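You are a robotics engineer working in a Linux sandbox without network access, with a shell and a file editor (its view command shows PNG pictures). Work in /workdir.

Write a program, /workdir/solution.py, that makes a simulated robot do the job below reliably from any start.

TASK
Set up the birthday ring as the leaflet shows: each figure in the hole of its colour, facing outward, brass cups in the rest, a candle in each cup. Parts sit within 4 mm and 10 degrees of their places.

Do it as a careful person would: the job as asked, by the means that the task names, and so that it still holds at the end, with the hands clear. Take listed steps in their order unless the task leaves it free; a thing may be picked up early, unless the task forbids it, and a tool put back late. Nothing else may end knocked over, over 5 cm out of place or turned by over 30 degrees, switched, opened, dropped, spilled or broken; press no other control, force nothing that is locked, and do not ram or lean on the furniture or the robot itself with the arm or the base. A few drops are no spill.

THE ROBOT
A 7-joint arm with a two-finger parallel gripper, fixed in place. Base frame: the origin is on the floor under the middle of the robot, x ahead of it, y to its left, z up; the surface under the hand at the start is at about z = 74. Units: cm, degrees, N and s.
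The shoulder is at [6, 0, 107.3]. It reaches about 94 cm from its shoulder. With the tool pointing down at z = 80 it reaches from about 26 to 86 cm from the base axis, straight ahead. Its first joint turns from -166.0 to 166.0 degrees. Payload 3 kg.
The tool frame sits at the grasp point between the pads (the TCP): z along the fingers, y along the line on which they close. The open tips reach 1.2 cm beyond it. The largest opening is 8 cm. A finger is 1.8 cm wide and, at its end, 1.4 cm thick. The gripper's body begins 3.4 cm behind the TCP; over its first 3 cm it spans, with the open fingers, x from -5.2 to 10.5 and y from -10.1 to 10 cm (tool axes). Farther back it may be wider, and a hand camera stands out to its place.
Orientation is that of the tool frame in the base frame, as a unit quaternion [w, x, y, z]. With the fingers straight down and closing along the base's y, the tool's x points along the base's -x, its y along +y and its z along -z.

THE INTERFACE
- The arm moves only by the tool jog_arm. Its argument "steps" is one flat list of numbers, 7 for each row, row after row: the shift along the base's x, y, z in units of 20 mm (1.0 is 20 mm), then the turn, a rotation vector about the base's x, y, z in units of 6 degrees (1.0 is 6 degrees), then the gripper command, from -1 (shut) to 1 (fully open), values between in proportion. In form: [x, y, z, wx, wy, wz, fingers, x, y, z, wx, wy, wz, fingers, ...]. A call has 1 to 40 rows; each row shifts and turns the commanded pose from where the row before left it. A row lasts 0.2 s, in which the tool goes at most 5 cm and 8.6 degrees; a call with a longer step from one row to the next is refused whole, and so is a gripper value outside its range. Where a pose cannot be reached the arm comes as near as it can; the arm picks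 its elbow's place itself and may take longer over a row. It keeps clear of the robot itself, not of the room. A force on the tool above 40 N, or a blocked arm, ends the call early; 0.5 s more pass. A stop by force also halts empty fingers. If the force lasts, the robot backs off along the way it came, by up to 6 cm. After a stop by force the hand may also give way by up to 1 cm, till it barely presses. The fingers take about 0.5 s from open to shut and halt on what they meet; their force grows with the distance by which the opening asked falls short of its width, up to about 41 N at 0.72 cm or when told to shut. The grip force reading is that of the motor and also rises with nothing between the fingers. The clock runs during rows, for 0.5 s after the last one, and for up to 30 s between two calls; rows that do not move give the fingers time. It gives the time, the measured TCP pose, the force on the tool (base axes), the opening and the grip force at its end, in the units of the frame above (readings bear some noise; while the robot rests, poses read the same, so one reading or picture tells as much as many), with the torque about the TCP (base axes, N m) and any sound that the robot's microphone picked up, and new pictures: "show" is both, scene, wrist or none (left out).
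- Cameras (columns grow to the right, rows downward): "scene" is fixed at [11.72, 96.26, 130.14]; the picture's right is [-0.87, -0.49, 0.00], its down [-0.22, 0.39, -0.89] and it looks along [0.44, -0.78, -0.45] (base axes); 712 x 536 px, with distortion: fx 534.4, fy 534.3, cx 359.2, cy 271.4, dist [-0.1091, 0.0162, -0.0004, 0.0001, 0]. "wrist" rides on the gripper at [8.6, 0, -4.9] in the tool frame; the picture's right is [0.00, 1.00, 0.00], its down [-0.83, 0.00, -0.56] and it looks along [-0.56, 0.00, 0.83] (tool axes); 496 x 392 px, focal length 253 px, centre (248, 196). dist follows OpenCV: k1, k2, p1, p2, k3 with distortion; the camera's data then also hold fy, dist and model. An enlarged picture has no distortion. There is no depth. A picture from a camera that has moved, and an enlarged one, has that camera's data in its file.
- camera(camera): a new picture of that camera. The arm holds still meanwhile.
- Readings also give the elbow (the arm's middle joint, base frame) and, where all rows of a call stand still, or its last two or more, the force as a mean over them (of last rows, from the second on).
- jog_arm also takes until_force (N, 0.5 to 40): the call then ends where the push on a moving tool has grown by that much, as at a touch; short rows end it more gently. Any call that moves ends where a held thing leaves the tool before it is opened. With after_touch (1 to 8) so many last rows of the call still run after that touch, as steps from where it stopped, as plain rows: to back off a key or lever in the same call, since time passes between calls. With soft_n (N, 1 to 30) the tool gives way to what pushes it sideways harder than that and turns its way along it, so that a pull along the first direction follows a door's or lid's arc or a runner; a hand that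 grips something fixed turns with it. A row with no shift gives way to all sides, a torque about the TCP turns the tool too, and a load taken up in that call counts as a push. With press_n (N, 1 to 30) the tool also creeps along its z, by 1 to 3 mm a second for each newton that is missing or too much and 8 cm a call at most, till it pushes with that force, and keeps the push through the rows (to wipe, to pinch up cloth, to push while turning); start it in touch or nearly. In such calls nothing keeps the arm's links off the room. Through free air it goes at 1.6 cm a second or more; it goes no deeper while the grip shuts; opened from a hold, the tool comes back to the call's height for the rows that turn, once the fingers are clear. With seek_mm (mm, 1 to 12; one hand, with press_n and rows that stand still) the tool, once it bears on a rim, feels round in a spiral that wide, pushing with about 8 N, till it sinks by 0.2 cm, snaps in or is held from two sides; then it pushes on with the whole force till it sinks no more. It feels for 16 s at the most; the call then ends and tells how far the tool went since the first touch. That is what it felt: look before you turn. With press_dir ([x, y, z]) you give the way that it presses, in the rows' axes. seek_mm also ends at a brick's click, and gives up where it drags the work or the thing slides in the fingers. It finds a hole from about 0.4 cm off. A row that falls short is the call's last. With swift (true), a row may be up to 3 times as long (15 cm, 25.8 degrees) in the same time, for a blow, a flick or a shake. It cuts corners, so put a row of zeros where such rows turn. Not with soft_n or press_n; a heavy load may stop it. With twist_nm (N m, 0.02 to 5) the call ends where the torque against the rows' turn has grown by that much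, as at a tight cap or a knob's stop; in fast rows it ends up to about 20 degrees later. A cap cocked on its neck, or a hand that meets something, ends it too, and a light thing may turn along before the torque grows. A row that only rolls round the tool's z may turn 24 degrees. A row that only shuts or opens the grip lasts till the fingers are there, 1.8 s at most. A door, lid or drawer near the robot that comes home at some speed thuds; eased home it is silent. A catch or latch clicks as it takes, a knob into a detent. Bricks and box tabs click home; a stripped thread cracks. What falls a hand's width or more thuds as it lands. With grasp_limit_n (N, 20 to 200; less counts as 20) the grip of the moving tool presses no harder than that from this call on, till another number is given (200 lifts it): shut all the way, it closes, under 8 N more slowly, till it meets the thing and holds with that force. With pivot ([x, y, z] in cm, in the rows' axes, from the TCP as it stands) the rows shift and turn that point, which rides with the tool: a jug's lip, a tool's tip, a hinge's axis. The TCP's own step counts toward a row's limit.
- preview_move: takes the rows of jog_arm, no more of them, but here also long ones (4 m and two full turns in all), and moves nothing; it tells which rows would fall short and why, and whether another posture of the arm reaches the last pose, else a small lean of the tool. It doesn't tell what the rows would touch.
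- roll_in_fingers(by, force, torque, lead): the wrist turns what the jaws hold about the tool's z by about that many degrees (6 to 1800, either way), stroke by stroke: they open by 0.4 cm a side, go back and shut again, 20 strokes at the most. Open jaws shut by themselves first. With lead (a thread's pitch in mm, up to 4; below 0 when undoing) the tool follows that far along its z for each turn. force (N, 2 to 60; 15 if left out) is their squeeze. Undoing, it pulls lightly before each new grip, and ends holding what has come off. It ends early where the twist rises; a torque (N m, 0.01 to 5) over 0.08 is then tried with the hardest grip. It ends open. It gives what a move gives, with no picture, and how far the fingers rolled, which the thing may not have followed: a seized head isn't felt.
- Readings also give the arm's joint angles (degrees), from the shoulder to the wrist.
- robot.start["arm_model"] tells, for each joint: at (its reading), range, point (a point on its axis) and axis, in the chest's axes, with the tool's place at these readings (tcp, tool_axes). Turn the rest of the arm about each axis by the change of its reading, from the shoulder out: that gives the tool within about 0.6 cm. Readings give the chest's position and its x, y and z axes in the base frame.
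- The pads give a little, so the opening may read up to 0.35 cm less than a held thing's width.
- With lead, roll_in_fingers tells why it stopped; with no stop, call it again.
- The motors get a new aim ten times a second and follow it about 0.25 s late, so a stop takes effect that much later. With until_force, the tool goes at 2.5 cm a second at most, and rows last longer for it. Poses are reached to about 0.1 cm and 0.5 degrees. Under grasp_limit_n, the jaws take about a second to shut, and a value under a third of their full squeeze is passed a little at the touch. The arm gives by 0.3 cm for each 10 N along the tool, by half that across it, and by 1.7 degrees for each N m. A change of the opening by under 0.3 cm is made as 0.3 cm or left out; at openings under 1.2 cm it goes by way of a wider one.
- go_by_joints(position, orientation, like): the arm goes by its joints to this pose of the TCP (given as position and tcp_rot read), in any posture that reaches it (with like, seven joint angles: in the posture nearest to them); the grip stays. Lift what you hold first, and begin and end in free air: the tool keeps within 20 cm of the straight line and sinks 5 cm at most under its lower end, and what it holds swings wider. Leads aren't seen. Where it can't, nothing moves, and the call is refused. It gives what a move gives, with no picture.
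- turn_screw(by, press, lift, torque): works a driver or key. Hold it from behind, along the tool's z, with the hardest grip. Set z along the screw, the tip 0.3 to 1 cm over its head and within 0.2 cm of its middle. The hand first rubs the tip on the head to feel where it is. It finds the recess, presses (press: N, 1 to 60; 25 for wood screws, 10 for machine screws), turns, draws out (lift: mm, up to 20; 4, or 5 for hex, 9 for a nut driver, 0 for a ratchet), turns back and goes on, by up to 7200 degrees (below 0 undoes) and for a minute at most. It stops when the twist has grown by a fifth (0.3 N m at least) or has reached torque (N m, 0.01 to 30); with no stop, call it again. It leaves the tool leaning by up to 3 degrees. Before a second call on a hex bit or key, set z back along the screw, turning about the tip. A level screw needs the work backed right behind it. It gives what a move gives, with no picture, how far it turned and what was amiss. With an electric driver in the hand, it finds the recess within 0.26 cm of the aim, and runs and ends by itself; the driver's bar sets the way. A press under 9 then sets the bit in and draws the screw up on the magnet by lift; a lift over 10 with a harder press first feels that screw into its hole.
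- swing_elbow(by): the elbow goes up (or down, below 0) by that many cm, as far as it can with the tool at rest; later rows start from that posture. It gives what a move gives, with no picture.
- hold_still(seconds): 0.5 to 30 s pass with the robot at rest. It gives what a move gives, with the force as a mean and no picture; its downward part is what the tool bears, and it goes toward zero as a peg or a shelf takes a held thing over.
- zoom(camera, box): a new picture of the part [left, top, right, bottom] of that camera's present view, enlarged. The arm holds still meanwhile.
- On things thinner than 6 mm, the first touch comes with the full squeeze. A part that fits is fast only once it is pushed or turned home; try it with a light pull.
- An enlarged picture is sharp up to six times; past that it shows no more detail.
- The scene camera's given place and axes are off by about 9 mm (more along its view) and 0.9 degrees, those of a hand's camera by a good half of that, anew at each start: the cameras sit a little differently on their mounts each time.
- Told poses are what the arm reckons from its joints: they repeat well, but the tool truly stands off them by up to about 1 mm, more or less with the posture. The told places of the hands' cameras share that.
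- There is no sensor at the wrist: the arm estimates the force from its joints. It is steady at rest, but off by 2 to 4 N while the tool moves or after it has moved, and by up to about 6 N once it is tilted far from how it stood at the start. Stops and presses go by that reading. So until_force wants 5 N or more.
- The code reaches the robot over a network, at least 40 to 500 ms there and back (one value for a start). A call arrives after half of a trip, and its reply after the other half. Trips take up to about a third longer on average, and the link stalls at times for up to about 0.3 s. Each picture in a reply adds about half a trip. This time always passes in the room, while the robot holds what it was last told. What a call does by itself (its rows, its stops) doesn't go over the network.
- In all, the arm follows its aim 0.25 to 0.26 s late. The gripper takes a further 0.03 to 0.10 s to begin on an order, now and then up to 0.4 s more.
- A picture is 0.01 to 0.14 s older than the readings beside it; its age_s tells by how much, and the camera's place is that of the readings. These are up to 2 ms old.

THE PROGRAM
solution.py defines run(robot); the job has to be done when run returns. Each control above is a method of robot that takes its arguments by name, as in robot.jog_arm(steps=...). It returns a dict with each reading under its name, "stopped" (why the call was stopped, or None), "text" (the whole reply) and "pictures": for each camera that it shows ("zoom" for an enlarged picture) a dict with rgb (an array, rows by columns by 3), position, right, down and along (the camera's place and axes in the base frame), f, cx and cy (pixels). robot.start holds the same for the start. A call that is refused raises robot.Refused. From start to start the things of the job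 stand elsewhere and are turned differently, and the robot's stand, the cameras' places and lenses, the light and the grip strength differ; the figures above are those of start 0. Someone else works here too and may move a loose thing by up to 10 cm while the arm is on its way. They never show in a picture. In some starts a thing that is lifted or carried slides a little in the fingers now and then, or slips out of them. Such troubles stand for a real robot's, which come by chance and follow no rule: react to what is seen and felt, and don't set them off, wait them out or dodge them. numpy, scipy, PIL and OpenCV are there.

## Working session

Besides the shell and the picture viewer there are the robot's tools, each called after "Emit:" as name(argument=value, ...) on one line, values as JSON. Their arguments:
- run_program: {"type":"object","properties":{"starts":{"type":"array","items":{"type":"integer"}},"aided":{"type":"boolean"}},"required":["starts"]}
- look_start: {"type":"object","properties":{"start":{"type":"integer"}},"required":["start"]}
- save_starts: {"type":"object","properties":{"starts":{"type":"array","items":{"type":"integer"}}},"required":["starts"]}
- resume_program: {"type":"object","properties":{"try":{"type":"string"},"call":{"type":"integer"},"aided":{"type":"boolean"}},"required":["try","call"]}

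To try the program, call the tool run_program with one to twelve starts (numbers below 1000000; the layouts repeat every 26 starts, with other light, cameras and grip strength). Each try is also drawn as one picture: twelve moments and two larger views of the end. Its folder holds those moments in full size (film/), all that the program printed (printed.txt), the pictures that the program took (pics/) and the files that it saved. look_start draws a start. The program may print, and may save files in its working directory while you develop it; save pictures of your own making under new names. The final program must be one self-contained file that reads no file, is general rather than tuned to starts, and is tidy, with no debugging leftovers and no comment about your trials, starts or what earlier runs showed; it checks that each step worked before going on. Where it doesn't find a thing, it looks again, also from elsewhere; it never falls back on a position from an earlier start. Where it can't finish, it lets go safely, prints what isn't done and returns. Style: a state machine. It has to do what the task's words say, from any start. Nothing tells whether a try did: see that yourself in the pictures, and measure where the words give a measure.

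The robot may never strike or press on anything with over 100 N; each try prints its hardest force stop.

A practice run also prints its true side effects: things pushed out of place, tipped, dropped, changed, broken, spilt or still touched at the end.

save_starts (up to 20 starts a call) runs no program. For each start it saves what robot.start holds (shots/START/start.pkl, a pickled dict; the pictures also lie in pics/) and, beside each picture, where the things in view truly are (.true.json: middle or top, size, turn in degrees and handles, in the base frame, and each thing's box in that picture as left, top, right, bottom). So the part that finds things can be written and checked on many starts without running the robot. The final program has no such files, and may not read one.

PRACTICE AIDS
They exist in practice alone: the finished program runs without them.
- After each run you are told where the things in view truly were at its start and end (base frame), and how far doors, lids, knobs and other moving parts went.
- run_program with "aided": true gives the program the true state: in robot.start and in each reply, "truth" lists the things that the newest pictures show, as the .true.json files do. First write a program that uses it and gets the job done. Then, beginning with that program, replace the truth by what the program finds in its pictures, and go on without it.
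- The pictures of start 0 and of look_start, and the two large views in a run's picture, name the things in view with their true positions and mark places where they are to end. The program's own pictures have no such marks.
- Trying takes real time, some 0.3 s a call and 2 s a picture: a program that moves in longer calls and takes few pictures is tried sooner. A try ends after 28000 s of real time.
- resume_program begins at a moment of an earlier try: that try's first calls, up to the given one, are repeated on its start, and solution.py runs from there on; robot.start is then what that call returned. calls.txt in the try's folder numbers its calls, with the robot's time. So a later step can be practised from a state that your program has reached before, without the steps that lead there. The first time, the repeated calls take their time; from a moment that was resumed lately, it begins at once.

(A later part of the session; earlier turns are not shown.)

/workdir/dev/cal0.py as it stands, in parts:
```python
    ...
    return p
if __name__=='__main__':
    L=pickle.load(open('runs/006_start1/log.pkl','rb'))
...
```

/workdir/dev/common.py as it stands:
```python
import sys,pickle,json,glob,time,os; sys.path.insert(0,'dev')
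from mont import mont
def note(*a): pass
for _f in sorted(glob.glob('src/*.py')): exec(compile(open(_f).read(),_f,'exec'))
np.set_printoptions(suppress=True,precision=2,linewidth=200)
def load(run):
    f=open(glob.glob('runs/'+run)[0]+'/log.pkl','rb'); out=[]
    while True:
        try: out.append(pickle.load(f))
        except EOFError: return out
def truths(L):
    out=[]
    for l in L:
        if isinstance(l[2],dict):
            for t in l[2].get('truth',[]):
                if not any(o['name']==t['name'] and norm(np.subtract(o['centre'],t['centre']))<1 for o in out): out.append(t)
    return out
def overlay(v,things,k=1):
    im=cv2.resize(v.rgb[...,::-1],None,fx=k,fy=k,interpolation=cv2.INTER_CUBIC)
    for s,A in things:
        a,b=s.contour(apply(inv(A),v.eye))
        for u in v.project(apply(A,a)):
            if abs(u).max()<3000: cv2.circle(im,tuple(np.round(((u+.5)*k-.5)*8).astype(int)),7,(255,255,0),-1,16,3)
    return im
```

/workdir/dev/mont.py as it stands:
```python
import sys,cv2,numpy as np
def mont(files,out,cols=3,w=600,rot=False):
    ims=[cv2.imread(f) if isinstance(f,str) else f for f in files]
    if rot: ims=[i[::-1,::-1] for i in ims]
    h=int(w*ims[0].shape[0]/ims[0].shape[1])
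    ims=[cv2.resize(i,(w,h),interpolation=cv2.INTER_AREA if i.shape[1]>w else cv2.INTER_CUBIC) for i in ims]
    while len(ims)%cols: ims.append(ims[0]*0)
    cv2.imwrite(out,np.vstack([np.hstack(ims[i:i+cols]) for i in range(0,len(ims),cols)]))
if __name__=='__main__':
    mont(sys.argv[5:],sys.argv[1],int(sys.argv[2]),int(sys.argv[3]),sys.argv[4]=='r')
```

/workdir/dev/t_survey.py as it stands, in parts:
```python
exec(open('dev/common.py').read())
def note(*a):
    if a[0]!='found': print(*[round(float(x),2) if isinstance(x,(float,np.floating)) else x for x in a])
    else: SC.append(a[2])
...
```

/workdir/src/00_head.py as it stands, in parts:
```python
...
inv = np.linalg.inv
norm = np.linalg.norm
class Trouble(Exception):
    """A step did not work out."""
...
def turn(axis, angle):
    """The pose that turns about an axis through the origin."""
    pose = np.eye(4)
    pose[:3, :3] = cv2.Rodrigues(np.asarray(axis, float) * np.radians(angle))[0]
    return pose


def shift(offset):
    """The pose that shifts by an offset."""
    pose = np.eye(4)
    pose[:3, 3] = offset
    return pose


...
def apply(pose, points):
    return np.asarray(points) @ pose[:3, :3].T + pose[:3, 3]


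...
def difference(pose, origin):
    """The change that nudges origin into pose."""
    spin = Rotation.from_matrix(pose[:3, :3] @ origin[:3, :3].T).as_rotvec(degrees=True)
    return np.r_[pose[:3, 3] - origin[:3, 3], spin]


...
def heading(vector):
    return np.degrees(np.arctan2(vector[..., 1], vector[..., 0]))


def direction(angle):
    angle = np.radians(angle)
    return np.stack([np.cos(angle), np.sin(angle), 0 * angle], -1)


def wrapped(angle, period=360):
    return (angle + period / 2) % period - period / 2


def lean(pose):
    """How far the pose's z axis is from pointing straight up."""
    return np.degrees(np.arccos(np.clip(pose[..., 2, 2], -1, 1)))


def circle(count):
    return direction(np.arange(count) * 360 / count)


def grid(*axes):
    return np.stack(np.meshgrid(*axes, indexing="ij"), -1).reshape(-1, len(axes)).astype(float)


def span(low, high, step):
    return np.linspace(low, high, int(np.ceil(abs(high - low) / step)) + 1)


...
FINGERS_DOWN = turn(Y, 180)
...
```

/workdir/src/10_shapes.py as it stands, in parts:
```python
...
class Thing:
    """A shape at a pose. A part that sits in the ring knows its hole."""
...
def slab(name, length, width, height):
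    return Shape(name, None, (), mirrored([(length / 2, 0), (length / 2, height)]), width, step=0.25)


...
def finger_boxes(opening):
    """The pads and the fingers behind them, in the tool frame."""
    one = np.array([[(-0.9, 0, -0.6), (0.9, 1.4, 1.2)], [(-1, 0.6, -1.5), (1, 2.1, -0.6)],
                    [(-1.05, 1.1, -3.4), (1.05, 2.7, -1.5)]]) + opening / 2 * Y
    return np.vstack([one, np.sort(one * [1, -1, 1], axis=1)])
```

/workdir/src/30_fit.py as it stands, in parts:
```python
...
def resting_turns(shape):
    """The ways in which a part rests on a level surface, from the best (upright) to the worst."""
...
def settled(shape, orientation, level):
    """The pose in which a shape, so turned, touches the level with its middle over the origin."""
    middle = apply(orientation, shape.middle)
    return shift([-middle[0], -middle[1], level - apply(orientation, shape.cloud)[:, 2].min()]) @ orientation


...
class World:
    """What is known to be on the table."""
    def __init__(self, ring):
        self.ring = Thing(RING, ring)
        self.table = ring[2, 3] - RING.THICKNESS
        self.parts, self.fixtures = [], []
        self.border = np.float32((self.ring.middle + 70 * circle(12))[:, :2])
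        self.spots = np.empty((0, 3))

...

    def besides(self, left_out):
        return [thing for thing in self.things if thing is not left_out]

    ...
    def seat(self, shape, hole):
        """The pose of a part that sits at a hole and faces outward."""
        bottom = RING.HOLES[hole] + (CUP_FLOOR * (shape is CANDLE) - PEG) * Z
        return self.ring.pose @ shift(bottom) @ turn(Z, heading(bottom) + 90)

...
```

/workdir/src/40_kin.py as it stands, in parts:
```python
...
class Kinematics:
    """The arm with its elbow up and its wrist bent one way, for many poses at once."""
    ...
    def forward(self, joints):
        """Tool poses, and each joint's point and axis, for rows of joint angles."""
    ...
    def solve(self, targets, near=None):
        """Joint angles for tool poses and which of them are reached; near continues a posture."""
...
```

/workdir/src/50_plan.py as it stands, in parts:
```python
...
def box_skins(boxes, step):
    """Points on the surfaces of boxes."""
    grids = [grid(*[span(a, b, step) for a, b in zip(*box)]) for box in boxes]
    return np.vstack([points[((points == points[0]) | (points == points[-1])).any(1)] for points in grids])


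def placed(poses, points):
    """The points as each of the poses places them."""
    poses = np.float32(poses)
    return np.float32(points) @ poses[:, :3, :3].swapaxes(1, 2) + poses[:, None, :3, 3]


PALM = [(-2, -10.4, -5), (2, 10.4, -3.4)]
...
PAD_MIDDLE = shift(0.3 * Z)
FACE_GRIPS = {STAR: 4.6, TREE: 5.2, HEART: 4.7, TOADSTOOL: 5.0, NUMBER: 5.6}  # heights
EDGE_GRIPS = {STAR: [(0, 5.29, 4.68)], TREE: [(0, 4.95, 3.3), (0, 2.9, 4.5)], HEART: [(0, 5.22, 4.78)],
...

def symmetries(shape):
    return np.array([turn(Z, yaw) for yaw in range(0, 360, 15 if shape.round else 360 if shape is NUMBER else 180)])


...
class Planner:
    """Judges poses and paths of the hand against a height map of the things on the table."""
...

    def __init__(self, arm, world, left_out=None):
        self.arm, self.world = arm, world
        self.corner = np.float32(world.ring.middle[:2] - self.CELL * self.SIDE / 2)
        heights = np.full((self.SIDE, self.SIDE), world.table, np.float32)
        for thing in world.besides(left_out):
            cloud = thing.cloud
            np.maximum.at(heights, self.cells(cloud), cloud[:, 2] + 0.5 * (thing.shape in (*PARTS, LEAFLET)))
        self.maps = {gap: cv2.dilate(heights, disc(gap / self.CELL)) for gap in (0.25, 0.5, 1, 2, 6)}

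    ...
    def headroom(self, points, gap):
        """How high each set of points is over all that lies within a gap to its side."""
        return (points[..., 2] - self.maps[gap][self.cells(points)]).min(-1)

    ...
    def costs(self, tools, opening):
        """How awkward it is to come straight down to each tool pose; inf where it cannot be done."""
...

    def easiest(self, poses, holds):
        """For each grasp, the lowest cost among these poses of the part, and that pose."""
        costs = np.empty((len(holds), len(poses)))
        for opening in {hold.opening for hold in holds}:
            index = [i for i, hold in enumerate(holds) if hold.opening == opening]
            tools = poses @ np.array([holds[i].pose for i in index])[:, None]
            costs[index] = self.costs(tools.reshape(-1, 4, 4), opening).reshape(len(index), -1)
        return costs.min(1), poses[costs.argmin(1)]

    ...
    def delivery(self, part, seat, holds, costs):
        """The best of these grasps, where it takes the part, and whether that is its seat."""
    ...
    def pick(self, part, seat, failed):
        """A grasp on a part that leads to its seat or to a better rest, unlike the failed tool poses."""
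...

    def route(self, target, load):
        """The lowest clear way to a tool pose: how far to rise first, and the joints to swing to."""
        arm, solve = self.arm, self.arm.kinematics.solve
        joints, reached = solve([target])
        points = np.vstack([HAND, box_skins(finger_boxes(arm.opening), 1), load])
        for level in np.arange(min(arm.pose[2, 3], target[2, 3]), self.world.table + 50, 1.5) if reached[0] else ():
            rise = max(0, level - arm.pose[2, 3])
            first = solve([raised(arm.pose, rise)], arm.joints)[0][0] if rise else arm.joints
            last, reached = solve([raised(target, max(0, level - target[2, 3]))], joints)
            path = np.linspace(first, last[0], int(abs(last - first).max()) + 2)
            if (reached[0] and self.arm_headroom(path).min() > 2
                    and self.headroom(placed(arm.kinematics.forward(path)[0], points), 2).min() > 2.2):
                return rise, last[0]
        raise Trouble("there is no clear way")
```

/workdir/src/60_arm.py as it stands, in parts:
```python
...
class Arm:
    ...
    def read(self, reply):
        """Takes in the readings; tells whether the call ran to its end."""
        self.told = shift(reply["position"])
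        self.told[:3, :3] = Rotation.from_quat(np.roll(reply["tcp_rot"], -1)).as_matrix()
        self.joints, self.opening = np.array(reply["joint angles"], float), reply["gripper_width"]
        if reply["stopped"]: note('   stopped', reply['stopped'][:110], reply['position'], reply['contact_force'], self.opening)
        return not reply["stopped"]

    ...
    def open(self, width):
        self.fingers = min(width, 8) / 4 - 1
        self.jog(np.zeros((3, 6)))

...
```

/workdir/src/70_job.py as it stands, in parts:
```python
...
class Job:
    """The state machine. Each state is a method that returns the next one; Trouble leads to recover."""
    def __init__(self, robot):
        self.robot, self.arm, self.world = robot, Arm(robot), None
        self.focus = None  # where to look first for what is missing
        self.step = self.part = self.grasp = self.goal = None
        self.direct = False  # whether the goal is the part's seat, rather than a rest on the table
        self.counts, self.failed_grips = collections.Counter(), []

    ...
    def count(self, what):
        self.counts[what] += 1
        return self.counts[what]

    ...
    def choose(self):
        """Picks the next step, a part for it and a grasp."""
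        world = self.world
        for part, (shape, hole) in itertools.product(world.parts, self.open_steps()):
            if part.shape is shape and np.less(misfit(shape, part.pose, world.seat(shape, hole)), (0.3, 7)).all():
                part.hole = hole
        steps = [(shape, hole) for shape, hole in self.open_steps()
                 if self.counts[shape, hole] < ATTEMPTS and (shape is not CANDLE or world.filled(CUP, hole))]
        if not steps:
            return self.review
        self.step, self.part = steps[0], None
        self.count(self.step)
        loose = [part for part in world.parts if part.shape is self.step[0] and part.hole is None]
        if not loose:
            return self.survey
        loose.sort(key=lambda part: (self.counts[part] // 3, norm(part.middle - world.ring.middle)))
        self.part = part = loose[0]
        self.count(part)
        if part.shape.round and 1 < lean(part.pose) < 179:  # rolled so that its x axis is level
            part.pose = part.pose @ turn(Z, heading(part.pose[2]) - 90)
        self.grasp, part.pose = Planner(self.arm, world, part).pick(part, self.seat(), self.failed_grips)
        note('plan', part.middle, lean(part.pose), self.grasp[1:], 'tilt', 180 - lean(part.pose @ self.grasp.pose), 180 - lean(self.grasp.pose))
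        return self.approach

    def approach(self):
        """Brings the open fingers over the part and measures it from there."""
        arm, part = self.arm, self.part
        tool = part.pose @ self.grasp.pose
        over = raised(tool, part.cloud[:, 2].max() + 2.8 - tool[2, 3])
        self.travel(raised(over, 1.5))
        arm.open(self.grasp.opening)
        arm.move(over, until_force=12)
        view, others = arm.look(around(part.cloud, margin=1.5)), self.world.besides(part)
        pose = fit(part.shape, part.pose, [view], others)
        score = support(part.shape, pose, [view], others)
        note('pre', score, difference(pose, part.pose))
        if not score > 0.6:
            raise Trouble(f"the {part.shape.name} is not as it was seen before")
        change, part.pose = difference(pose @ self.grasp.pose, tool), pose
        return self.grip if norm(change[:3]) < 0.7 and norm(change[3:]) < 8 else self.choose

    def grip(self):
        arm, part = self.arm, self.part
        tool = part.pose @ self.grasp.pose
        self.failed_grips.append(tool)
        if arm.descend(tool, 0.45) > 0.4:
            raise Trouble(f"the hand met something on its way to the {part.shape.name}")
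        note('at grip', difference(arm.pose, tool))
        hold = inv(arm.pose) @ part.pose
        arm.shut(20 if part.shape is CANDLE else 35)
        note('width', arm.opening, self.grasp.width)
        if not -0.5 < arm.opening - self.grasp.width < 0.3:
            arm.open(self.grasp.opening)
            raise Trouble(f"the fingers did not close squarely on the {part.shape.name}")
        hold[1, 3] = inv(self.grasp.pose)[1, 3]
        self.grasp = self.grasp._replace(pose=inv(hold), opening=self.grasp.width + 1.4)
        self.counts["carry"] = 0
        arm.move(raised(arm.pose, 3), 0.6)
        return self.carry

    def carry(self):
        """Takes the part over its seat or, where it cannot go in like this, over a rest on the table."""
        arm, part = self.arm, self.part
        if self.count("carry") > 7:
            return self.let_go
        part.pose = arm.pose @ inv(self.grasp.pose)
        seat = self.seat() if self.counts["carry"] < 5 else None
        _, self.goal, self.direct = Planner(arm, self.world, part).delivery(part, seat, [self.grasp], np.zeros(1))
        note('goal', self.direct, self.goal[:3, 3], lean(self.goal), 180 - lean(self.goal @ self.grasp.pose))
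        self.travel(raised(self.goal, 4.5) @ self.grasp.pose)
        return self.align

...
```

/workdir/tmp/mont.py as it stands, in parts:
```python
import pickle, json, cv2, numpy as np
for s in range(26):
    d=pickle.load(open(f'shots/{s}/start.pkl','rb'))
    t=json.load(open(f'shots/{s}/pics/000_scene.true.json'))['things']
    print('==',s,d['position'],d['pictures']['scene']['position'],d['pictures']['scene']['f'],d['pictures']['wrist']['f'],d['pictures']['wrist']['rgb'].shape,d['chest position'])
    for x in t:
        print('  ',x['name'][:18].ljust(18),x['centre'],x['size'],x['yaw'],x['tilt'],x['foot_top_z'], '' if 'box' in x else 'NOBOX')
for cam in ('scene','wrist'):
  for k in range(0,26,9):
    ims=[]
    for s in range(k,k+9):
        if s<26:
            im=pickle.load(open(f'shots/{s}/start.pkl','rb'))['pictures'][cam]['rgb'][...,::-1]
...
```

```bash
cd /workdir && cat > dev/t_plan.py <<'E'
exec(open('dev/common.py').read())
class R: pass
def world_of(s):
    T=[]
    for f in glob.glob(f'shots/{s}/pics/*.true.json'):
        for t in json.load(open(f)):
            if not any(o['name']==t['name'] and norm(np.subtract(o['centre'],t['centre']))<1 for o in T): T.append(t)
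    r=[t for t in T if 'ring' in t['name']][0]
    w=World(shift([*r['centre'][:2],76.06])@turn(Z,r['yaw']-90))
    for t in T:
        c=np.array([*t['centre'][:2],0])
        sh=[p for p in PARTS if t['name'].endswith(p.name)]
        if sh:
            sh=sh[0]; o=resting_turns(sh)[t['tilt']>20]
            w.parts.append(Thing(sh,shift(c)@settled(sh,turn(Z,t['yaw'])@o,74+.5*(sh is CANDLE))))
        elif 'block' in t['name'] or 'present' in t['name']: w.fixtures.append(Thing(slab('b',*t['size']),shift(c+74*Z)@turn(Z,t['yaw'])))
        elif t['name']=='leaflet': w.fixtures.append(Thing(LEAFLET,shift(c+74*Z-9.5*direction(t['yaw']+90))@turn(Z,t['yaw']+90)))
    if not any(f.shape is LEAFLET for f in w.fixtures):
        y=np.mean([t['yaw'] for t in T if 'block' in t['name']] or [-90])+90
        w.fixtures.append(Thing(LEAFLET,shift(w.ring.middle-2.06*Z+14.3*direction(y))@turn(Z,y)))
    return w
if __name__=='__main__':
  for s in map(int,sys.argv[1:]):
    rb=R(); rb.start=pickle.load(open(f'shots/{s}/start.pkl','rb')); arm=Arm(rb); w=world_of(s); out=[]; t0=time.time()
    for shape,hole in STEPS:
        loose=sorted([p for p in w.parts if p.shape is shape and p.hole is None],key=lambda p:norm(p.middle-w.ring.middle))
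        if not loose:
            p=Thing(shape,w.seat(shape,hole)); p.hole=hole; w.parts.append(p); out.append('-'); continue
        p=loose[0]; o=shape.name[:2]
        for k in range(3):
            pl=Planner(arm,w,p)
            try:
                g,pose=pl.pick(p,w.seat(shape,hole),[]); _,goal,d=pl.delivery(p,w.seat(shape,hole),[g],np.zeros(1))
            except Trouble as e: o+=' FAIL '+str(e); break
            c=pl.costs(np.array([pose@g.pose,goal@g.pose]),g.opening)
            if c.sum()+g.cost>2.6 or not d: o+='(%s %.0f>%.0f c%.1f,%.1f%s)'%('E' if g.width>2 else 'F',180-lean(pose@g.pose),180-lean(goal@g.pose),*c,'' if d else ' REST')
            p.pose=goal
            if d: break
        p.pose=w.seat(shape,hole); p.hole=hole; out.append(o)
    print(s,'%.0fs'%(time.time()-t0),*out,flush=True)
E
export OMP_NUM_THREADS=1; (python3 dev/t_plan.py $(seq 0 12) > tmp/p1.txt 2>&1 & timeout 550 python3 dev/t_plan.py $(seq 13 25) > tmp/p2.txt 2>&1; wait); cat tmp/p1.txt tmp/p2.txt
```

```text
Traceback (most recent call last):
  File "/workdir/dev/t_plan.py", line 24, in <module>
    rb=R(); rb.start=pickle.load(open(f'shots/{s}/start.pkl','rb')); arm=Arm(rb); w=world_of(s); out=[]; t0=time.time()
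                                                                                    ~~~~~~~~^^^
  File "/workdir/dev/t_plan.py", line 7, in world_of
    if not any(o['name']==t['name'] and norm(np.subtract(o['centre'],t['centre']))<1 for o in T): T.append(t)
           ~~~^^^^^^^^^^^^^^^^^^^^^^^^^^^^^^^^^^^^^^^^^^^^^^^^^^^^^^^^^^^^^^^^^^^^^^^^^^^^^^^^^^
  File "/workdir/dev/t_plan.py", line 7, in <genexpr>
    if not any(o['name']==t['name'] and norm(np.subtract(o['centre'],t['centre']))<1 for o in T): T.append(t)
               ~^^^^^^^^
TypeError: string indices must be integers, not 'str'
Traceback (most recent call last):
  File "/workdir/dev/t_plan.py", line 24, in <module>
    rb=R(); rb.start=pickle.load(open(f'shots/{s}/start.pkl','rb')); arm=Arm(rb); w=world_of(s); out=[]; t0=time.time()
                                                                                    ~~~~~~~~^^^
  File "/workdir/dev/t_plan.py", line 7, in world_of
    if not any(o['name']==t['name'] and norm(np.subtract(o['centre'],t['centre']))<1 for o in T): T.append(t)
           ~~~^^^^^^^^^^^^^^^^^^^^^^^^^^^^^^^^^^^^^^^^^^^^^^^^^^^^^^^^^^^^^^^^^^^^^^^^^^^^^^^^^^
  File "/workdir/dev/t_plan.py", line 7, in <genexpr>
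    if not any(o['name']==t['name'] and norm(np.subtract(o['centre'],t['centre']))<1 for o in T): T.append(t)
               ~^^^^^^^^
TypeError: string indices must be integers, not 'str'
```

```bash
cd /workdir && python3 -c "
import json; print(json.load(open('shots/0/pics/000_scene.true.json')).keys())"; sed -i "s/for t in json.load(open(f)):/for t in json.load(open(f))['things']:/" dev/t_plan.py
export OMP_NUM_THREADS=1; (python3 dev/t_plan.py $(seq 0 12) > tmp/p1.txt 2>&1 & timeout 550 python3 dev/t_plan.py $(seq 13 25) > tmp/p2.txt 2>&1; wait); cat tmp/p1.txt tmp/p2.txt
```

```text
dict_keys(['time_s', 'things'])
0 33s st FAIL there is nowhere to take the star tr FAIL there is nowhere to take the tree he(E 30>30 c1.3,1.7) to nu(E 30>30 c2.7,3.6) cu cu cu cu ca ca ca ca
1 33s st FAIL there is nowhere to take the star tr he to nu cu cu cu cu ca ca ca ca
2 40s st tr he to nu FAIL there is nowhere to take the number cu cu cu(F 15>15 c1.6,4.8) cu ca ca ca ca
3 34s st tr(F 20>20 c4.4,2.0) he to(E 10>10 c0.5,0.7) nu cu(F 10>10 c4.6,1.0) cu cu cu ca ca ca ca
4 31s st tr(F 10>10 c0.5,3.8) he to(F 60>60 c4.5,2.9) nu cu cu cu cu(F 0>0 c2.7,0.6) ca ca ca ca
5 33s st(F 30>30 c4.1,2.0) tr he(E 10>10 c1.6,0.7) to(E 30>30 c2.7,2.5) nu FAIL there is nowhere to take the number cu cu cu cu ca ca ca ca
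6 31s st tr he to nu(E 30>30 c1.3,7.0) cu cu cu cu(F 5>5 c2.2,1.0) ca ca ca ca
7 30s st(E 10>10 c1.2,0.5) tr he to nu(E 30>30 c1.5,4.5) cu cu cu cu ca ca ca ca
8 31s st(F 25>25 c1.6,1.0) tr he to nu(F 10>10 c2.7,3.9) cu cu(F 10>10 c0.4,3.8) cu cu ca ca ca ca
9 33s st tr(F 0>0 c1.7,0.3) he to(E 10>10 c0.6,0.6) nu(F 25>25 c1.3,1.7) cu cu(F 0>0 c0.1,3.6) cu cu(F 5>5 c0.3,2.9) ca ca ca ca
10 30s st tr FAIL there is nowhere to take the tree he to nu cu cu cu cu ca ca ca ca
11 27s st tr he to nu(E 45>45 c6.9,3.5) cu cu cu cu ca ca ca ca
12 33s st(F 55>55 c4.2,5.8) tr(F 35>35 c2.8,2.3) he to(E 0>0 c0.8,1.0) nu FAIL there is nowhere to take the number cu cu cu cu ca ca ca ca
13 38s st(E 10>10 c1.5,0.5) tr he FAIL the hand cannot get at the heart to nu cu cu cu cu(F 30>30 c2.1,3.0) ca ca ca ca
14 34s st tr he to(F 55>55 c2.7,3.3) nu cu cu cu cu ca ca ca ca
15 38s st tr(F 15>15 c4.1,1.7) he to nu cu cu cu cu ca ca ca ca
16 33s st FAIL the hand cannot get at the star tr(E 10>10 c1.0,2.0) he to nu cu cu cu cu ca ca ca ca
17 27s st tr he(E 53>45 c5.7,5.7) to FAIL the hand cannot get at the toadstool nu(F 20>20 c1.2,1.5) cu FAIL the hand cannot get at the cup cu FAIL there is nowhere to take the cup cu cu(F 15>15 c0.6,4.5) ca ca ca ca
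18 28s st(E 30>30 c1.7,1.7) tr he FAIL the hand cannot get at the heart to FAIL there is nowhere to take the toadstool nu(F 40>40 c2.1,4.8) cu cu cu(F 10>10 c1.8,2.5) cu ca ca ca ca
19 35s st tr(F 20>20 c0.9,4.2) he(E 25>25 c1.2,1.7) to nu cu cu cu cu ca ca ca ca
20 42s st FAIL there is nowhere to take the star tr(F 45>45 c5.4,2.6) he FAIL there is nowhere to take the heart to nu(F 30>30 c1.4,1.4) cu cu cu(F 15>15 c1.4,4.3) cu ca ca ca ca
21 37s st FAIL there is nowhere to take the star tr(F 10>10 c0.7,3.8) he to(E 15>15 c0.7,1.0) nu cu cu cu cu ca ca ca ca
22 37s st FAIL the hand cannot get at the star tr he to FAIL the hand cannot get at the toadstool nu cu cu cu(F 5>5 c0.7,3.6) cu ca ca ca ca
23 29s st tr he FAIL the hand cannot get at the heart to(F 25>25 c1.0,1.6) nu(E 30>30 c1.5,4.8) cu cu cu cu ca ca ca ca
24 25s st tr FAIL there is nowhere to take the tree he to nu(E 30>30 c3.3,4.3) cu cu cu(F 49>15 c3.9,2.0) cu ca ca ca ca
25 31s st tr(F 20>20 c1.8,2.0) he to(F 20>20 c3.1,4.1) nu cu cu(F 0>0 c1.8,0.8) cu cu ca ca ca ca
```

```bash
cd /workdir && python3 - <<'E'
s=open('dev/t_plan.py').read()
s=s.replace("""y=np.mean([t['yaw'] for t in T if 'block' in t['name']] or [-90])+90
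""","""y=np.mean([t['yaw'] for t in T if 'block' in t['name']] or [-90])+90; y=0 if abs(y)<12 else y; w.guessed=True
""").replace("14.3*direction(y)","(14.4 if s in (6,10) else 16)*direction(y)")
s=s.replace("    return w\n","    g=grid(span(35,80,5),span(-30,70,5),[0]); w.spots=g; w.T=T\n    return w\n")
open('dev/t_plan.py','w').write(s)
E
cat > /tmp/a.py <<'E'
__name__='x'
exec(open('dev/t_plan.py').read())
for s,nm in ((0,'star'),(1,'star'),(2,'number'),(5,'number'),(10,'tree'),(13,'heart'),(16,'star'),(17,'toadstool'),(17,'cup'),(18,'heart'),(18,'toadstool'),(20,'heart'),(22,'star'),(22,'toadstool'),(23,'heart')):
    w=world_of(s); rb=R(); rb.start=pickle.load(open(f'shots/{s}/start.pkl','rb')); k=Kinematics(rb.start)
    p=min([p for p in w.parts if p.shape.name==nm],key=lambda p:norm(p.middle-w.ring.middle)); lf=[f for f in w.fixtures if f.shape is LEAFLET][0]
    near=sorted((round(norm((o.middle-p.middle)[:2]),1),o.shape.name) for o in w.parts if o is not p)[:2]
    print(s,nm,p.middle,'lean %.0f'%lean(p.pose),'r %.1f'%norm((p.middle-k.shoulder)[:2]),'shz %.1f'%k.shoulder[2],'relyaw %.0f'%wrapped(heading(p.pose[:3,0])-heading(p.middle-k.shoulder)),'leaf',apply(inv(lf.pose),p.middle)[:2],hasattr(w,'guessed'),[(float(a),b) for a,b in near])
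E
python3 /tmp/a.py
```

```text
0 star [69.6 60.9 77.5] lean 0 r 88.0 shz 107.3 relyaw -71 leaf [-15.2  46.4] True [(9.8, 'heart'), (23.7, 'number')]
1 star [83.4 44.5 77.5] lean 0 r 89.3 shz 107.3 relyaw 11 leaf [ 2.3 36.3] True [(17.0, 'heart'), (22.1, 'number')]
2 number [73.3  20.3  77.95] lean 0 r 70.3 shz 107.3 relyaw 29 leaf [-13.4  20.7] True [(13.2, 'heart'), (25.4, 'toadstool')]
5 number [72.1  40.1  77.95] lean 0 r 77.3 shz 107.3 relyaw 58 leaf [-6.6 20.9] True [(5.6, 'heart'), (14.3, 'toadstool')]
10 tree [53.6 71.  77.9] lean 0 r 85.5 shz 107.3 relyaw 67 leaf [-29.4  45.6] True [(17.8, 'number'), (33.5, 'heart')]
13 heart [72.7  19.1  75.03] lean 98 r 69.4 shz 107.3 relyaw 86 leaf [-10.7  29.6] True [(10.7, 'toadstool'), (26.3, 'star')]
16 star [80.8 45.3 77.5] lean 0 r 87.5 shz 107.3 relyaw -2 leaf [-1.8 35.7] True [(8.7, 'tree'), (16.5, 'toadstool')]
17 toadstool [74.8  18.1  77.22] lean 0 r 71.1 shz 107.3 relyaw 81 leaf [ 2.3 13.6] True [(11.7, 'number'), (18.4, 'cup')]
17 cup [75.9  -0.3  75.56] lean 0 r 69.9 shz 107.3 relyaw -170 leaf [ 3.4 -4.8] True [(17.5, 'candle'), (18.4, 'toadstool')]
18 heart [65.1  65.1  75.03] lean 98 r 87.9 shz 107.3 relyaw 107 leaf [-17.5  45.5] True [(6.0, 'toadstool'), (24.3, 'tree')]
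18 toadstool [59.7  67.6  77.22] lean 0 r 86.3 shz 107.3 relyaw -18 leaf [-22.9  48. ] True [(6.0, 'heart'), (22.2, 'tree')]
20 heart [41.8  81.1  77.24] lean 0 r 88.6 shz 107.3 relyaw -8 leaf [-7.44 18.88] True [(11.8, 'tree'), (32.2, 'toadstool')]
22 star [ 88.  -27.8  77.5] lean 0 r 86.6 shz 107.3 relyaw 50 leaf [19.7 12.1] True [(17.5, 'toadstool'), (29.9, 'number')]
22 toadstool [ 71.1  -32.5   77.22] lean 0 r 72.8 shz 107.3 relyaw -7 leaf [2.8 7.4] True [(17.5, 'star'), (25.5, 'heart')]
23 heart [68.8  64.8  77.24] lean 0 r 90.3 shz 107.3 relyaw -27 leaf [-14.7  43.2] True [(8.7, 'toadstool'), (24.3, 'number')]
```

```bash
cd /workdir && cat > dev/ed.py <<'E'
def sub(f,a,b):
    f='/workdir/'+f; s=open(f).read(); assert s.count(a)==1,(f,a,s.count(a)); open(f,'w').write(s.replace(a,b))
def between(f,a,b,new):
    f='/workdir/'+f; s=open(f).read(); i=s.index(a); j=s.index(b,i) if b else len(s); open(f,'w').write(s[:i]+new+s[j:])
E
python3 - <<'E'
exec(open('/workdir/dev/ed.py').read())
P='src/50_plan.py'
between(P,'FACE_GRIPS =','def symmetries','''FACE_GRIPS = {  # where the pads may lie on a figure's faces, as (x, z)
    STAR: [(0, 4.6), (-1.3, 4.9), (1.3, 4.9)], TREE: [(0, 5.2), (-0.9, 5.4), (0.9, 5.4)],
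    HEART: [(0, 4.8), (-1.6, 5.3), (1.6, 5.3)], TOADSTOOL: [(0, 5.0), (-1.5, 4.9), (1.5, 4.9)],
    NUMBER: [(0, 5.6), (-1.6, 4.5), (0.8, 6.5)]}
EDGE_GRIPS = {  # pairs of points on a figure's edge that the pads may touch
    STAR: [((-2.34, 5.29), (2.34, 5.29)), ((-2.34, 5.29), (1.44, 2.54)), ((0, 0), (0, 6.99))],
    TREE: [((-1.65, 4.95), (1.65, 4.95)), ((-2.25, 2.9), (2.25, 2.9)), ((-2.25, 2.78), (1.65, 4.79))],
    HEART: [((-2.39, 5.22), (2.39, 5.22)), ((-2.22, 5.86), (1.66, 3.62)), ((0.7, 0), (0.7, 6.5))],
    TOADSTOOL: [((-2.37, 4.4), (2.37, 4.4)), ((-2.5, 4.44), (2.37, 4.44 + 0.0)), ((0, 0), (0, 6.43))],
    NUMBER: [((-2.59, 4.2), (1.61, 4.2)), ((-1.81, 5.53), (1.61, 3.31))]}

# Both poses give the tool in the part's frame: entry before the fingers shut, pose after it.
Grasp = collections.namedtuple("Grasp", "entry pose width opening cost")


def grip_sites(shape, tilt):
    """Frames on a part with y along the closing line; each with a width, a cost and possible twists."""
    if shape is CUP:
        return [(shift((1.9 + 0.9 * abs(direction(tilt)).sum()) * Z), 1.8, 0, [0]), (shift(1.65 * Z), 3.29, 4, [0])]
    if shape is CANDLE:
        return [(shift(z * Z), 1.2, abs(z - 6.7) / 2, [0]) for z in (6.7, 8, 4.5, 2.6, 0.9)]
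    sites = [(shift([x, 0, z]), 1.19, 2 * abs(x), [0, -15, 15, -30, 30] if 30 <= tilt <= 55 else [0])
             for x, z in FACE_GRIPS[shape]]
    for (x, z), (other_x, other_z) in EDGE_GRIPS[shape]:
        chord = np.array([other_x - x, other_z - z])
        for side in (1, -1) if chord[1] and shape is not NUMBER else (1,):
            site = shift([side * (x + other_x) / 2, 0, (z + other_z) / 2]) @ turn(Y, -side * heading(chord))
            sites.append((site @ turn(Z, 90), norm(chord), 3.5 if chord[1] else 1.5, [0]))
    return sites + [(site @ turn(Z, 180), *rest) for site, *rest in sites if shape is NUMBER]


@functools.lru_cache(None)
def grasps(shape):
    """The ways to hold a part; the hand tilts about the line on which the fingers close."""
    found = []
    for tilt in (*range(-180, -60, 10), *range(-60, 100, 5), *range(100, 180, 10)):
        asides = (0, 0.3, 0.55, 0.75) if 25 <= abs(tilt) <= 155 else (0,)
        for (site, width, cost, twists), aside in itertools.product(grip_sites(shape, tilt), asides):
            hand = shift(np.sign(tilt) * aside * X) @ turn(Y, tilt) @ FINGERS_DOWN @ inv(PAD_MIDDLE)
            cloud = apply(inv(site @ hand), shape.cloud)[:, None]
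            solid = np.vstack([finger_boxes(width + 0.2), [PALM + 0.5 * Z]])
            if not ((cloud > solid[:, 0]) & (cloud < solid[:, 1])).all(2).any():
                ways = [(twist, 2.6, abs(twist) / 8) for twist in twists[:1 if aside else None]] + [(0, 1, 2)]
                found += [Grasp(site @ turn(Z, twist) @ hand, site @ hand, width, min(8, round(width + play, 1)),
                                cost + aside + extra) for twist, play, extra in ways]
    return found


''')
sub(P,"((-2.5, 4.44), (2.37, 4.44 + 0.0))","((-2.51, 4.44), (2.37, 4.49))")
sub(P,"((-2.51, 4.44), (2.37, 4.49))","((-2.16, 3.61), (1.94, 5.52))")
sub(P,"def __init__(self, arm, world, left_out=None):","def __init__(self, arm, world, *left_out):")
sub(P,"world.besides(left_out)","world.besides(*left_out)")
sub('src/30_fit.py','''    def besides(self, left_out):
        return [thing for thing in self.things if thing is not left_out]''','''    def besides(self, *left_out):
        return [thing for thing in self.things if thing not in left_out]''')
between(P,'    def easiest','    def route','''    def easiest(self, poses, tools, holds):
        """For each grasp, the lowest cost among these poses of the part, and that pose."""
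        costs = np.empty((len(holds), len(poses)))
        openings = np.array([hold.opening for hold in holds])
        for opening in set(openings):
            batch = poses @ np.array(tools)[openings == opening, None]
            costs[openings == opening] = self.costs(batch.reshape(-1, 4, 4), opening).reshape(len(batch), -1)
        return costs.min(1), poses[costs.argmin(1)]

    def rests(self, part):
        """Sets of poses in which a part could be put down on the bare table, the best first."""
        spots = self.world.spots + self.world.table * Z
        spots = spots[self.headroom(spots[:, None] + 2 * circle(6), 6) > -0.1]
        bother = abs(norm((spots - self.arm.kinematics.shoulder)[:, :2], axis=1) - 58) + norm(spots - part.middle, axis=1) / 3
        for thing in self.world.besides(part):
            bother += np.maximum(0, 14 + thing.shape.radius / 2 - norm(spots - thing.middle, axis=1))
        for orientation in resting_turns(part.shape) + [shift(-part.pose[:3, 3]) @ part.pose]:
            stance = settled(part.shape, orientation, 0)
            rolls = [np.eye(4)] if abs(stance[2, 2]) > 0.999 else symmetries(part.shape)[::6 if part.shape.round else 1]
            for spot in spots[bother.argsort()[:10]]:
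                yield np.array([shift(spot) @ turn(Z, yaw) @ stance @ roll for yaw in range(0, 360, 20) for roll in rolls])

    def delivery(self, goals, holds, costs=0):
        """The cheapest way to one of a part's goal poses: its whole cost, the grasp's number and the goal."""
        more, poses = self.easiest(goals, [hold.pose for hold in holds], holds)
        best = (costs + more).argmin()
        return (costs + more)[best], best, poses[best]

    def to_seat(self, part, seat, holds, costs=0):
        return self.delivery(seat @ symmetries(part.shape), holds, costs)

    def to_rest(self, part, holds, costs=0):
        options = (self.delivery(goals, holds, costs) for goals in self.rests(part))
        options = itertools.islice((option for option in options if np.isfinite(option[0])), 3)
        return min(options, key=lambda option: option[0] + lean(option[2]), default=(np.inf, 0, None))

    def pick(self, part, seat, tried):
        """How to take a part, avoiding tool poses tried before, or None if there is no way.

        Gives the grasp, the part's pose as the grasp counts it, and whether it leads to the seat.
        """
        every = grasps(part.shape)
        own = np.array([hold.cost for hold in every])
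        costs, poses = self.easiest(part.pose @ symmetries(part.shape), [hold.entry for hold in every], every)
        index = np.flatnonzero(np.isfinite(costs))
        if not len(index):
            return None
        holds, poses, costs = [every[i] for i in index], poses[index], (costs + own)[index]
        for tool in tried:
            costs += 2 * (abs(poses @ [hold.entry for hold in holds] - tool) < [0.2, 0.2, 0.2, 0.8]).all((1, 2))
        cost, best, detour = np.inf, 0, 0
        if seat is not None:
            cost, best, _ = self.to_seat(part, seat, holds, costs)
            if cost > costs.min() + 3:
                detour = 4 + self.to_seat(part, seat, every, own)[0]
        direct = cost <= costs.min() + max(3, detour)
        if not direct:
            rest_cost, rest_best, _ = self.to_rest(part, holds, costs)
            direct = cost <= rest_cost + detour
            cost, best = (cost, best) if direct else (rest_cost, rest_best)
        return (holds[best], poses[best], direct) if np.isfinite(cost) else None

''')
J='src/70_job.py'
between(J,"        loose.sort(key=","    def approach",'''        self.part = min(loose, key=lambda part: (self.counts[part] // 3, norm(part.middle - world.ring.middle)))
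        self.count(self.part)
        return self.plan

    def plan(self):
        """Finds a grasp on the part or, if other loose parts are in the way, on the nearest of them."""
        arm, world, seat = self.arm, self.world, self.seat()
        loose = [part for part in world.parts if part.hole is None]
        for _ in range(3):
            part = self.part
            if part.shape.round and 1 < lean(part.pose) < 179:  # rolled so that its x axis is level
                part.pose = part.pose @ turn(Z, heading(part.pose[2]) - 90)
            plan = Planner(arm, world, part).pick(part, seat, self.tried_grips)
            if plan:
                self.grasp, part.pose, self.direct = plan
                note('plan', part.shape.name, part.middle, lean(part.pose), np.array(self.grasp[2:]), 'tilt', 180 - lean(part.pose @ self.grasp.pose), 180 - lean(self.grasp.pose), self.direct)
                return self.approach
            plan = Planner(arm, world, *loose).pick(part, seat, ())
            if not plan:
                break
            palm = apply(plan[1] @ plan[0].entry, -7 * Z)
            self.part, seat = min((other for other in loose if other is not part),
                                  key=lambda other: norm(other.middle - palm)), None
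        raise Trouble(f"the hand cannot get at the {self.part.shape.name}")

''')
s=open('/workdir/'+J).read()
s=s.replace('failed_grips','tried_grips').replace('tool = part.pose @ self.grasp.pose','tool = part.pose @ self.grasp.entry').replace('difference(pose @ self.grasp.pose, tool)','difference(pose @ self.grasp.entry, tool)').replace('Picks the next step, a part for it and a grasp.','Picks the next step and a part for it.')
open('/workdir/'+J,'w').write(s)
sub(J,"hold = inv(arm.pose) @ part.pose","hold = inv(arm.pose) @ tool @ inv(self.grasp.pose)")
between(J,'''        seat = self.seat() if self.counts["carry"]''',"        note('goal'",'''        planner = Planner(arm, self.world, part)
        cost, _, self.goal = planner.to_seat(part, self.seat(), [self.grasp])
        self.direct = self.direct and np.isfinite(cost) and self.counts["carry"] < 5
        if not self.direct:
            cost, _, self.goal = planner.to_rest(part, [self.grasp])
        if np.isinf(cost):
            return self.let_go
''')
between('dev/t_plan.py',"        p=loose[0]","        p.pose=w.seat",'''        p=loose[0]; o=shape.name[:2]; job=Job(rb); job.world=w; job.step=shape,hole
        for k in range(4):
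            job.part=p
            try: job.plan()
            except Trouble as e: o+=' FAIL '+str(e); break
            q,g,d=job.part,job.grasp,job.direct; pl=Planner(arm,w,q)
            goal=(pl.to_seat(q,job.seat(),[g]) if d else pl.to_rest(q,[g]))[2]
            c=pl.costs(np.array([q.pose@g.entry,goal@g.pose]),g.opening)
            if c.sum()+g.cost>4 or not d: o+='(%s%.1f g%.1f %.0f>%.0f c%.1f,%.1f%s)'%('' if q is p else q.shape.name,g.width,g.cost,180-lean(q.pose@g.pose),180-lean(goal@g.pose),*c,'' if d else ' REST%.0f'%lean(goal))
            q.pose=goal
            if d: break
''')
E
export OMP_NUM_THREADS=1; sed -i 's/for shape,hole in STEPS:/for shape,hole in STEPS[:int(os.environ.get("N",13))]:/' dev/t_plan.py; export N=5; (python3 dev/t_plan.py $(seq 0 12) > tmp/p1.txt 2>&1 & timeout 550 python3 dev/t_plan.py $(seq 13 25) > tmp/p2.txt 2>&1; wait); cat tmp/p1.txt tmp/p2.txt
```

```text
0 31s st(4.7 g2.2 30>30 c6.0,1.7 REST0) tr(4.5 g1.8 14>14 c1.6,0.6 REST96)(4.5 g1.5 1>1 c0.1,0.1 REST96)(4.5 g1.5 1>1 c0.1,0.1 REST96)(4.5 g1.5 1>1 c0.1,0.1 REST96) he(4.8 g1.5 30>30 c1.3,1.7) to nu(4.2 g2.2 30>30 c2.7,3.6)
1 6s st(1.2 g3.2 30>30 c2.4,1.5) tr he to nu
2 6s st tr he to nu
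3 6s st tr he to nu
4 12s st tr he to(1.2 g0.0 60>60 c4.5,2.9) nu
5 5s st(1.2 g0.6 30>30 c4.1,2.0) tr he to(4.7 g2.0 30>30 c1.7,2.5) nu
6 6s st tr he to nu(1.2 g0.0 5>5 c0.8,3.6)
7 7s st tr he to nu(4.2 g2.2 30>30 c1.5,4.5)
8 11s st tr he to nu(1.2 g1.6 15>15 c1.8,2.8)
9 6s st tr he to nu
10 8s st tr(1.2 g1.9 35>35 c3.5,5.0) he to nu
11 7s st tr he to nu(4.2 g2.2 45>45 c6.7,3.5)
12 11s st(1.2 g1.9 30>30 c2.6,2.3) tr(1.2 g0.8 35>35 c2.8,1.7) he to nu(4.2 g1.8 11>11 c0.5,0.7 REST96)(4.2 g2.0 21>75 c1.2,6.3 REST0)
13 8s st tr he(4.5 g4.2 5>5 c0.7,0.7 REST98)(4.8 g2.0 23>75 c1.5,3.1) to nu
14 6s st tr he to(1.2 g0.0 55>55 c2.7,3.3) nu
15 5s st tr(1.2 g1.8 20>20 c1.5,1.3) he to nu
16 5s st(1.2 g3.2 25>25 c1.7,1.5) tr he to nu
17 6s st tr he(4.8 g2.0 18>80 c2.7,4.0 REST0) to FAIL the hand cannot get at the toadstool nu
18 5s st(4.7 g1.5 25>25 c1.3,1.5) tr he FAIL the hand cannot get at the heart to nu
19 6s st tr he(4.8 g1.5 25>25 c1.2,1.7) to nu
20 12s st(4.7 g2.0 22>75 c1.2,3.2 REST0)(4.7 g1.5 20>20 c1.0,1.7) tr(1.2 g0.8 45>45 c5.4,2.0) he(1.2 g4.0 25>25 c1.2,3.3) to nu
21 7s st(4.7 g2.2 33>33 c2.6,1.4 REST97)(4.7 g2.0 17>80 c1.8,3.8) tr he to nu
22 4s st FAIL the hand cannot get at the star tr he to FAIL the hand cannot get at the toadstool nu
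23 8s st tr he(1.2 g3.2 40>40 c7.3,2.5) to nu(4.2 g2.2 30>30 c1.5,4.8)
24 9s st tr(3.3 g2.2 51>45 c3.0,3.0 REST0) he to nu(1.2 g3.8 30>30 c1.6,1.5)
25 10s st tr he to(1.2 g0.0 25>25 c1.2,1.4 REST0) nu
```

```bash
cd /workdir && cat > /tmp/a.py <<'E'
__name__='x'
exec(open('dev/t_plan.py').read())
def dbg(s,nm,w0,lo,hi,asides=None):
    w=world_of(s); rb=R(); rb.start=pickle.load(open(f'shots/{s}/start.pkl','rb')); arm=Arm(rb)
    p=[p for p in w.parts if p.shape.name==nm][0]; pl=Planner(arm,w,*w.parts)
    for g in grasps(p.shape):
        if abs(g.width-w0)<.05 and g.opening>min(7.9,g.width+2) and abs(g.cost-asides)<.01:
          for S in symmetries(p.shape):
            T=(p.pose@S@g.entry)[None]; t=(180-lean(T[0]))*np.sign(T[0,2,0])
            if lo<t<hi:
                q,ok=arm.kinematics.solve(T); U=(shift([50,50,74])@g.pose)[None]
                print('%.0f %.0f'%(t,180-lean(g.pose)),pl.headroom(placed(T,box_skins(finger_boxes(g.opening),.6)),.25),pl.headroom(placed(T,HAND),.5),q[0].round(),ok,placed(U,HAND)[...,2].min()-74)
dbg(0,'tree',3.3,-35,-5,2.05); dbg(18,'heart',6.5,20,60,4.25)
E
python3 /tmp/a.py
```

```text
-34 130 [0.19] [-0.22] [  40.   47.    0.   95.   23.   66. -155.] [ True] -9.540817
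-24 120 [0.26] [1.63] [  43.   42.    0.  104.   20.   54. -152.] [ True] -8.144226
-14 110 [0.35] [3.47] [  45.   39.    0.  111.   15.   41. -147.] [ True] -7.792885
-31 65 [0.21] [0.28] [ 46.  36.   0. 120. -87.  22. 129.] [False] 2.4770737
-26 70 [0.24] [1.2] [ 45.  36.   0. 120. -77.  19. 118.] [False] 1.8763046
-21 75 [0.28] [2.13] [ 44.  36.   0. 121. -64.  16. 105.] [ True] 1.2989273
-16 80 [0.33] [3.05] [ 44.  36.   0. 122. -48.  15.  90.] [ True] 0.74933624
-11 85 [0.39] [3.96] [ 45.  36.   0. 123. -30.  16.  74.] [ True] 0.23171997
-6 90 [0.45] [4.85] [ 46.  36.   0. 122. -14.  19.  59.] [ True] -0.25
21 90 [-0.11] [3.12] [  54.   95.    0.   31. -160.  121.   82.] [False] -7.1500015
21 90 [-0.11] [3.12] [  44.   81.    0.   56.  158.  115. -101.] [False] -7.1500015
31 90 [-0.18] [2.54] [  57.   95.    0.   31. -154.  130.  104.] [False] -7.1500015
31 90 [-0.18] [2.54] [  42.   66.    0.   81.  158.  106. -112.] [False] -7.1500015
36 90 [-0.2] [2.22] [  59.   95.    0.   31. -140.  135.  117.] [False] -7.1500015
36 90 [-0.2] [2.22] [  41.   66.    0.   81.  160.   98. -117.] [False] -7.1500015
41 90 [-0.22] [1.89] [  61.   95.    0.   31. -125.  137.  132.] [False] -7.1500015
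41 90 [-0.22] [1.89] [  41.   65.    0.   81.  160.   93. -123.] [False] -7.1500015
46 90 [-0.22] [1.55] [  62.   95.    0.   31. -111.  136. -213.] [False] -7.1500015
46 90 [-0.22] [1.55] [  40.   65.    0.   81.  160.   88. -127.] [False] -7.1500015
50 90 [-0.22] [1.] [  63.   95.    0.   31.  -99.  132. -198.] [False] -7.1500015
50 90 [-0.22] [1.] [  40.   64.    0.   81.  160.   84. -130.] [False] -7.1500015
55 90 [-0.2] [0.36] [  63.   95.    0.   31.  -90.  126. -186.] [False] -7.1500015
55 90 [-0.2] [0.36] [  39.   81.    0.   56.  160.   82. -137.] [False] -7.1500015
21 90 [-0.11] [3.12] [  55.   95.    0.   31. -160.  123.   84.] [False] -7.1500015
21 90 [-0.11] [3.12] [  43.   81.    0.   56.  158.  115. -102.] [False] -7.1500015
31 90 [-0.18] [2.54] [  58.   95.    0.   31. -153.  132.  106.] [False] -7.1500015
31 90 [-0.18] [2.54] [  41.   66.    0.   81.  158.  106. -111.] [False] -7.1500015
41 90 [-0.22] [1.89] [  62.   95.    0.   31. -124.  137.  134.] [False] -7.1500015
41 90 [-0.22] [1.89] [  40.   65.    0.   81.  160.   91. -122.] [False] -7.1500015
50 90 [-0.22] [1.] [  63.   95.    0.   31. -100.  132. -198.] [False] -7.1500015
50 90 [-0.22] [1.] [  39.   64.    0.   81.  160.   82. -129.] [False] -7.1500015
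```

```bash
cd /workdir && cat > /tmp/b.py <<'E'
exec(open('dev/common.py').read())
k=Kinematics(pickle.load(open('shots/18/start.pkl','rb')))
rng=np.random.default_rng(0)
for lo4,hi4 in ((31.5,36),(36,50),(50,160)):
    q=rng.uniform([-60,0,0,lo4,-110,9,-200],[60,94,0,hi4,110,110,110],(40000,7))
    P=k.forward(q)[0]; m=(abs(P[:,2,3]-80)<6)&(lean(P)>100); q,P=q[m][:1500],P[m][:1500]
    t=time.time(); j,ok=k.solve(P); print(len(q),ok.mean(),time.time()-t); print(q[~ok][:4].round(),j[~ok][:4].round())
for t in (25,30,35,40,45,50):
  for off in (0,17):
    rs=span(80,92,.1); P=np.array([shift([6+r,0,75.7])@turn(Z,off)@turn(Y,-t)@turn(Z,180)@FINGERS_DOWN for r in rs]); j,ok=k.solve(P)
    print(t,off,rs[ok].max() if ok.any() else None,ok.sum(),j[ok][-1:].round())
E
python3 /tmp/b.py
```

```text
1500 1.0 0.06193375587463379
[] []
1500 1.0 0.0529475212097168
[] []
1500 1.0 0.04301881790161133
[] []
25 0 86.7 68 [[   0.   87.    0.   31.   -0.   38. -180.]]
25 17 None 0 []
30 0 87.5 76 [[   0.   86.    0.   33.   -0.   30. -180.]]
30 17 None 0 []
35 0 88.2 44 [[   0.   88.    0.   32.   -0.   24. -180.]]
35 17 None 0 []
40 0 88.7 20 [[   0.   91.    0.   31.   -0.   19. -180.]]
40 17 82.7 28 [[  3.  69.   0.  66.  59.  11. 111.]]
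45 0 88.9 5 [[   0.   92.    0.   32.   -0.   12. -180.]]
45 17 85.9 60 [[  3.  77.   0.  53.  59.  12. 111.]]
50 0 None 0 []
50 17 87.9 80 [[  2.  85.   0.  39.  61.  13. 110.]]
```

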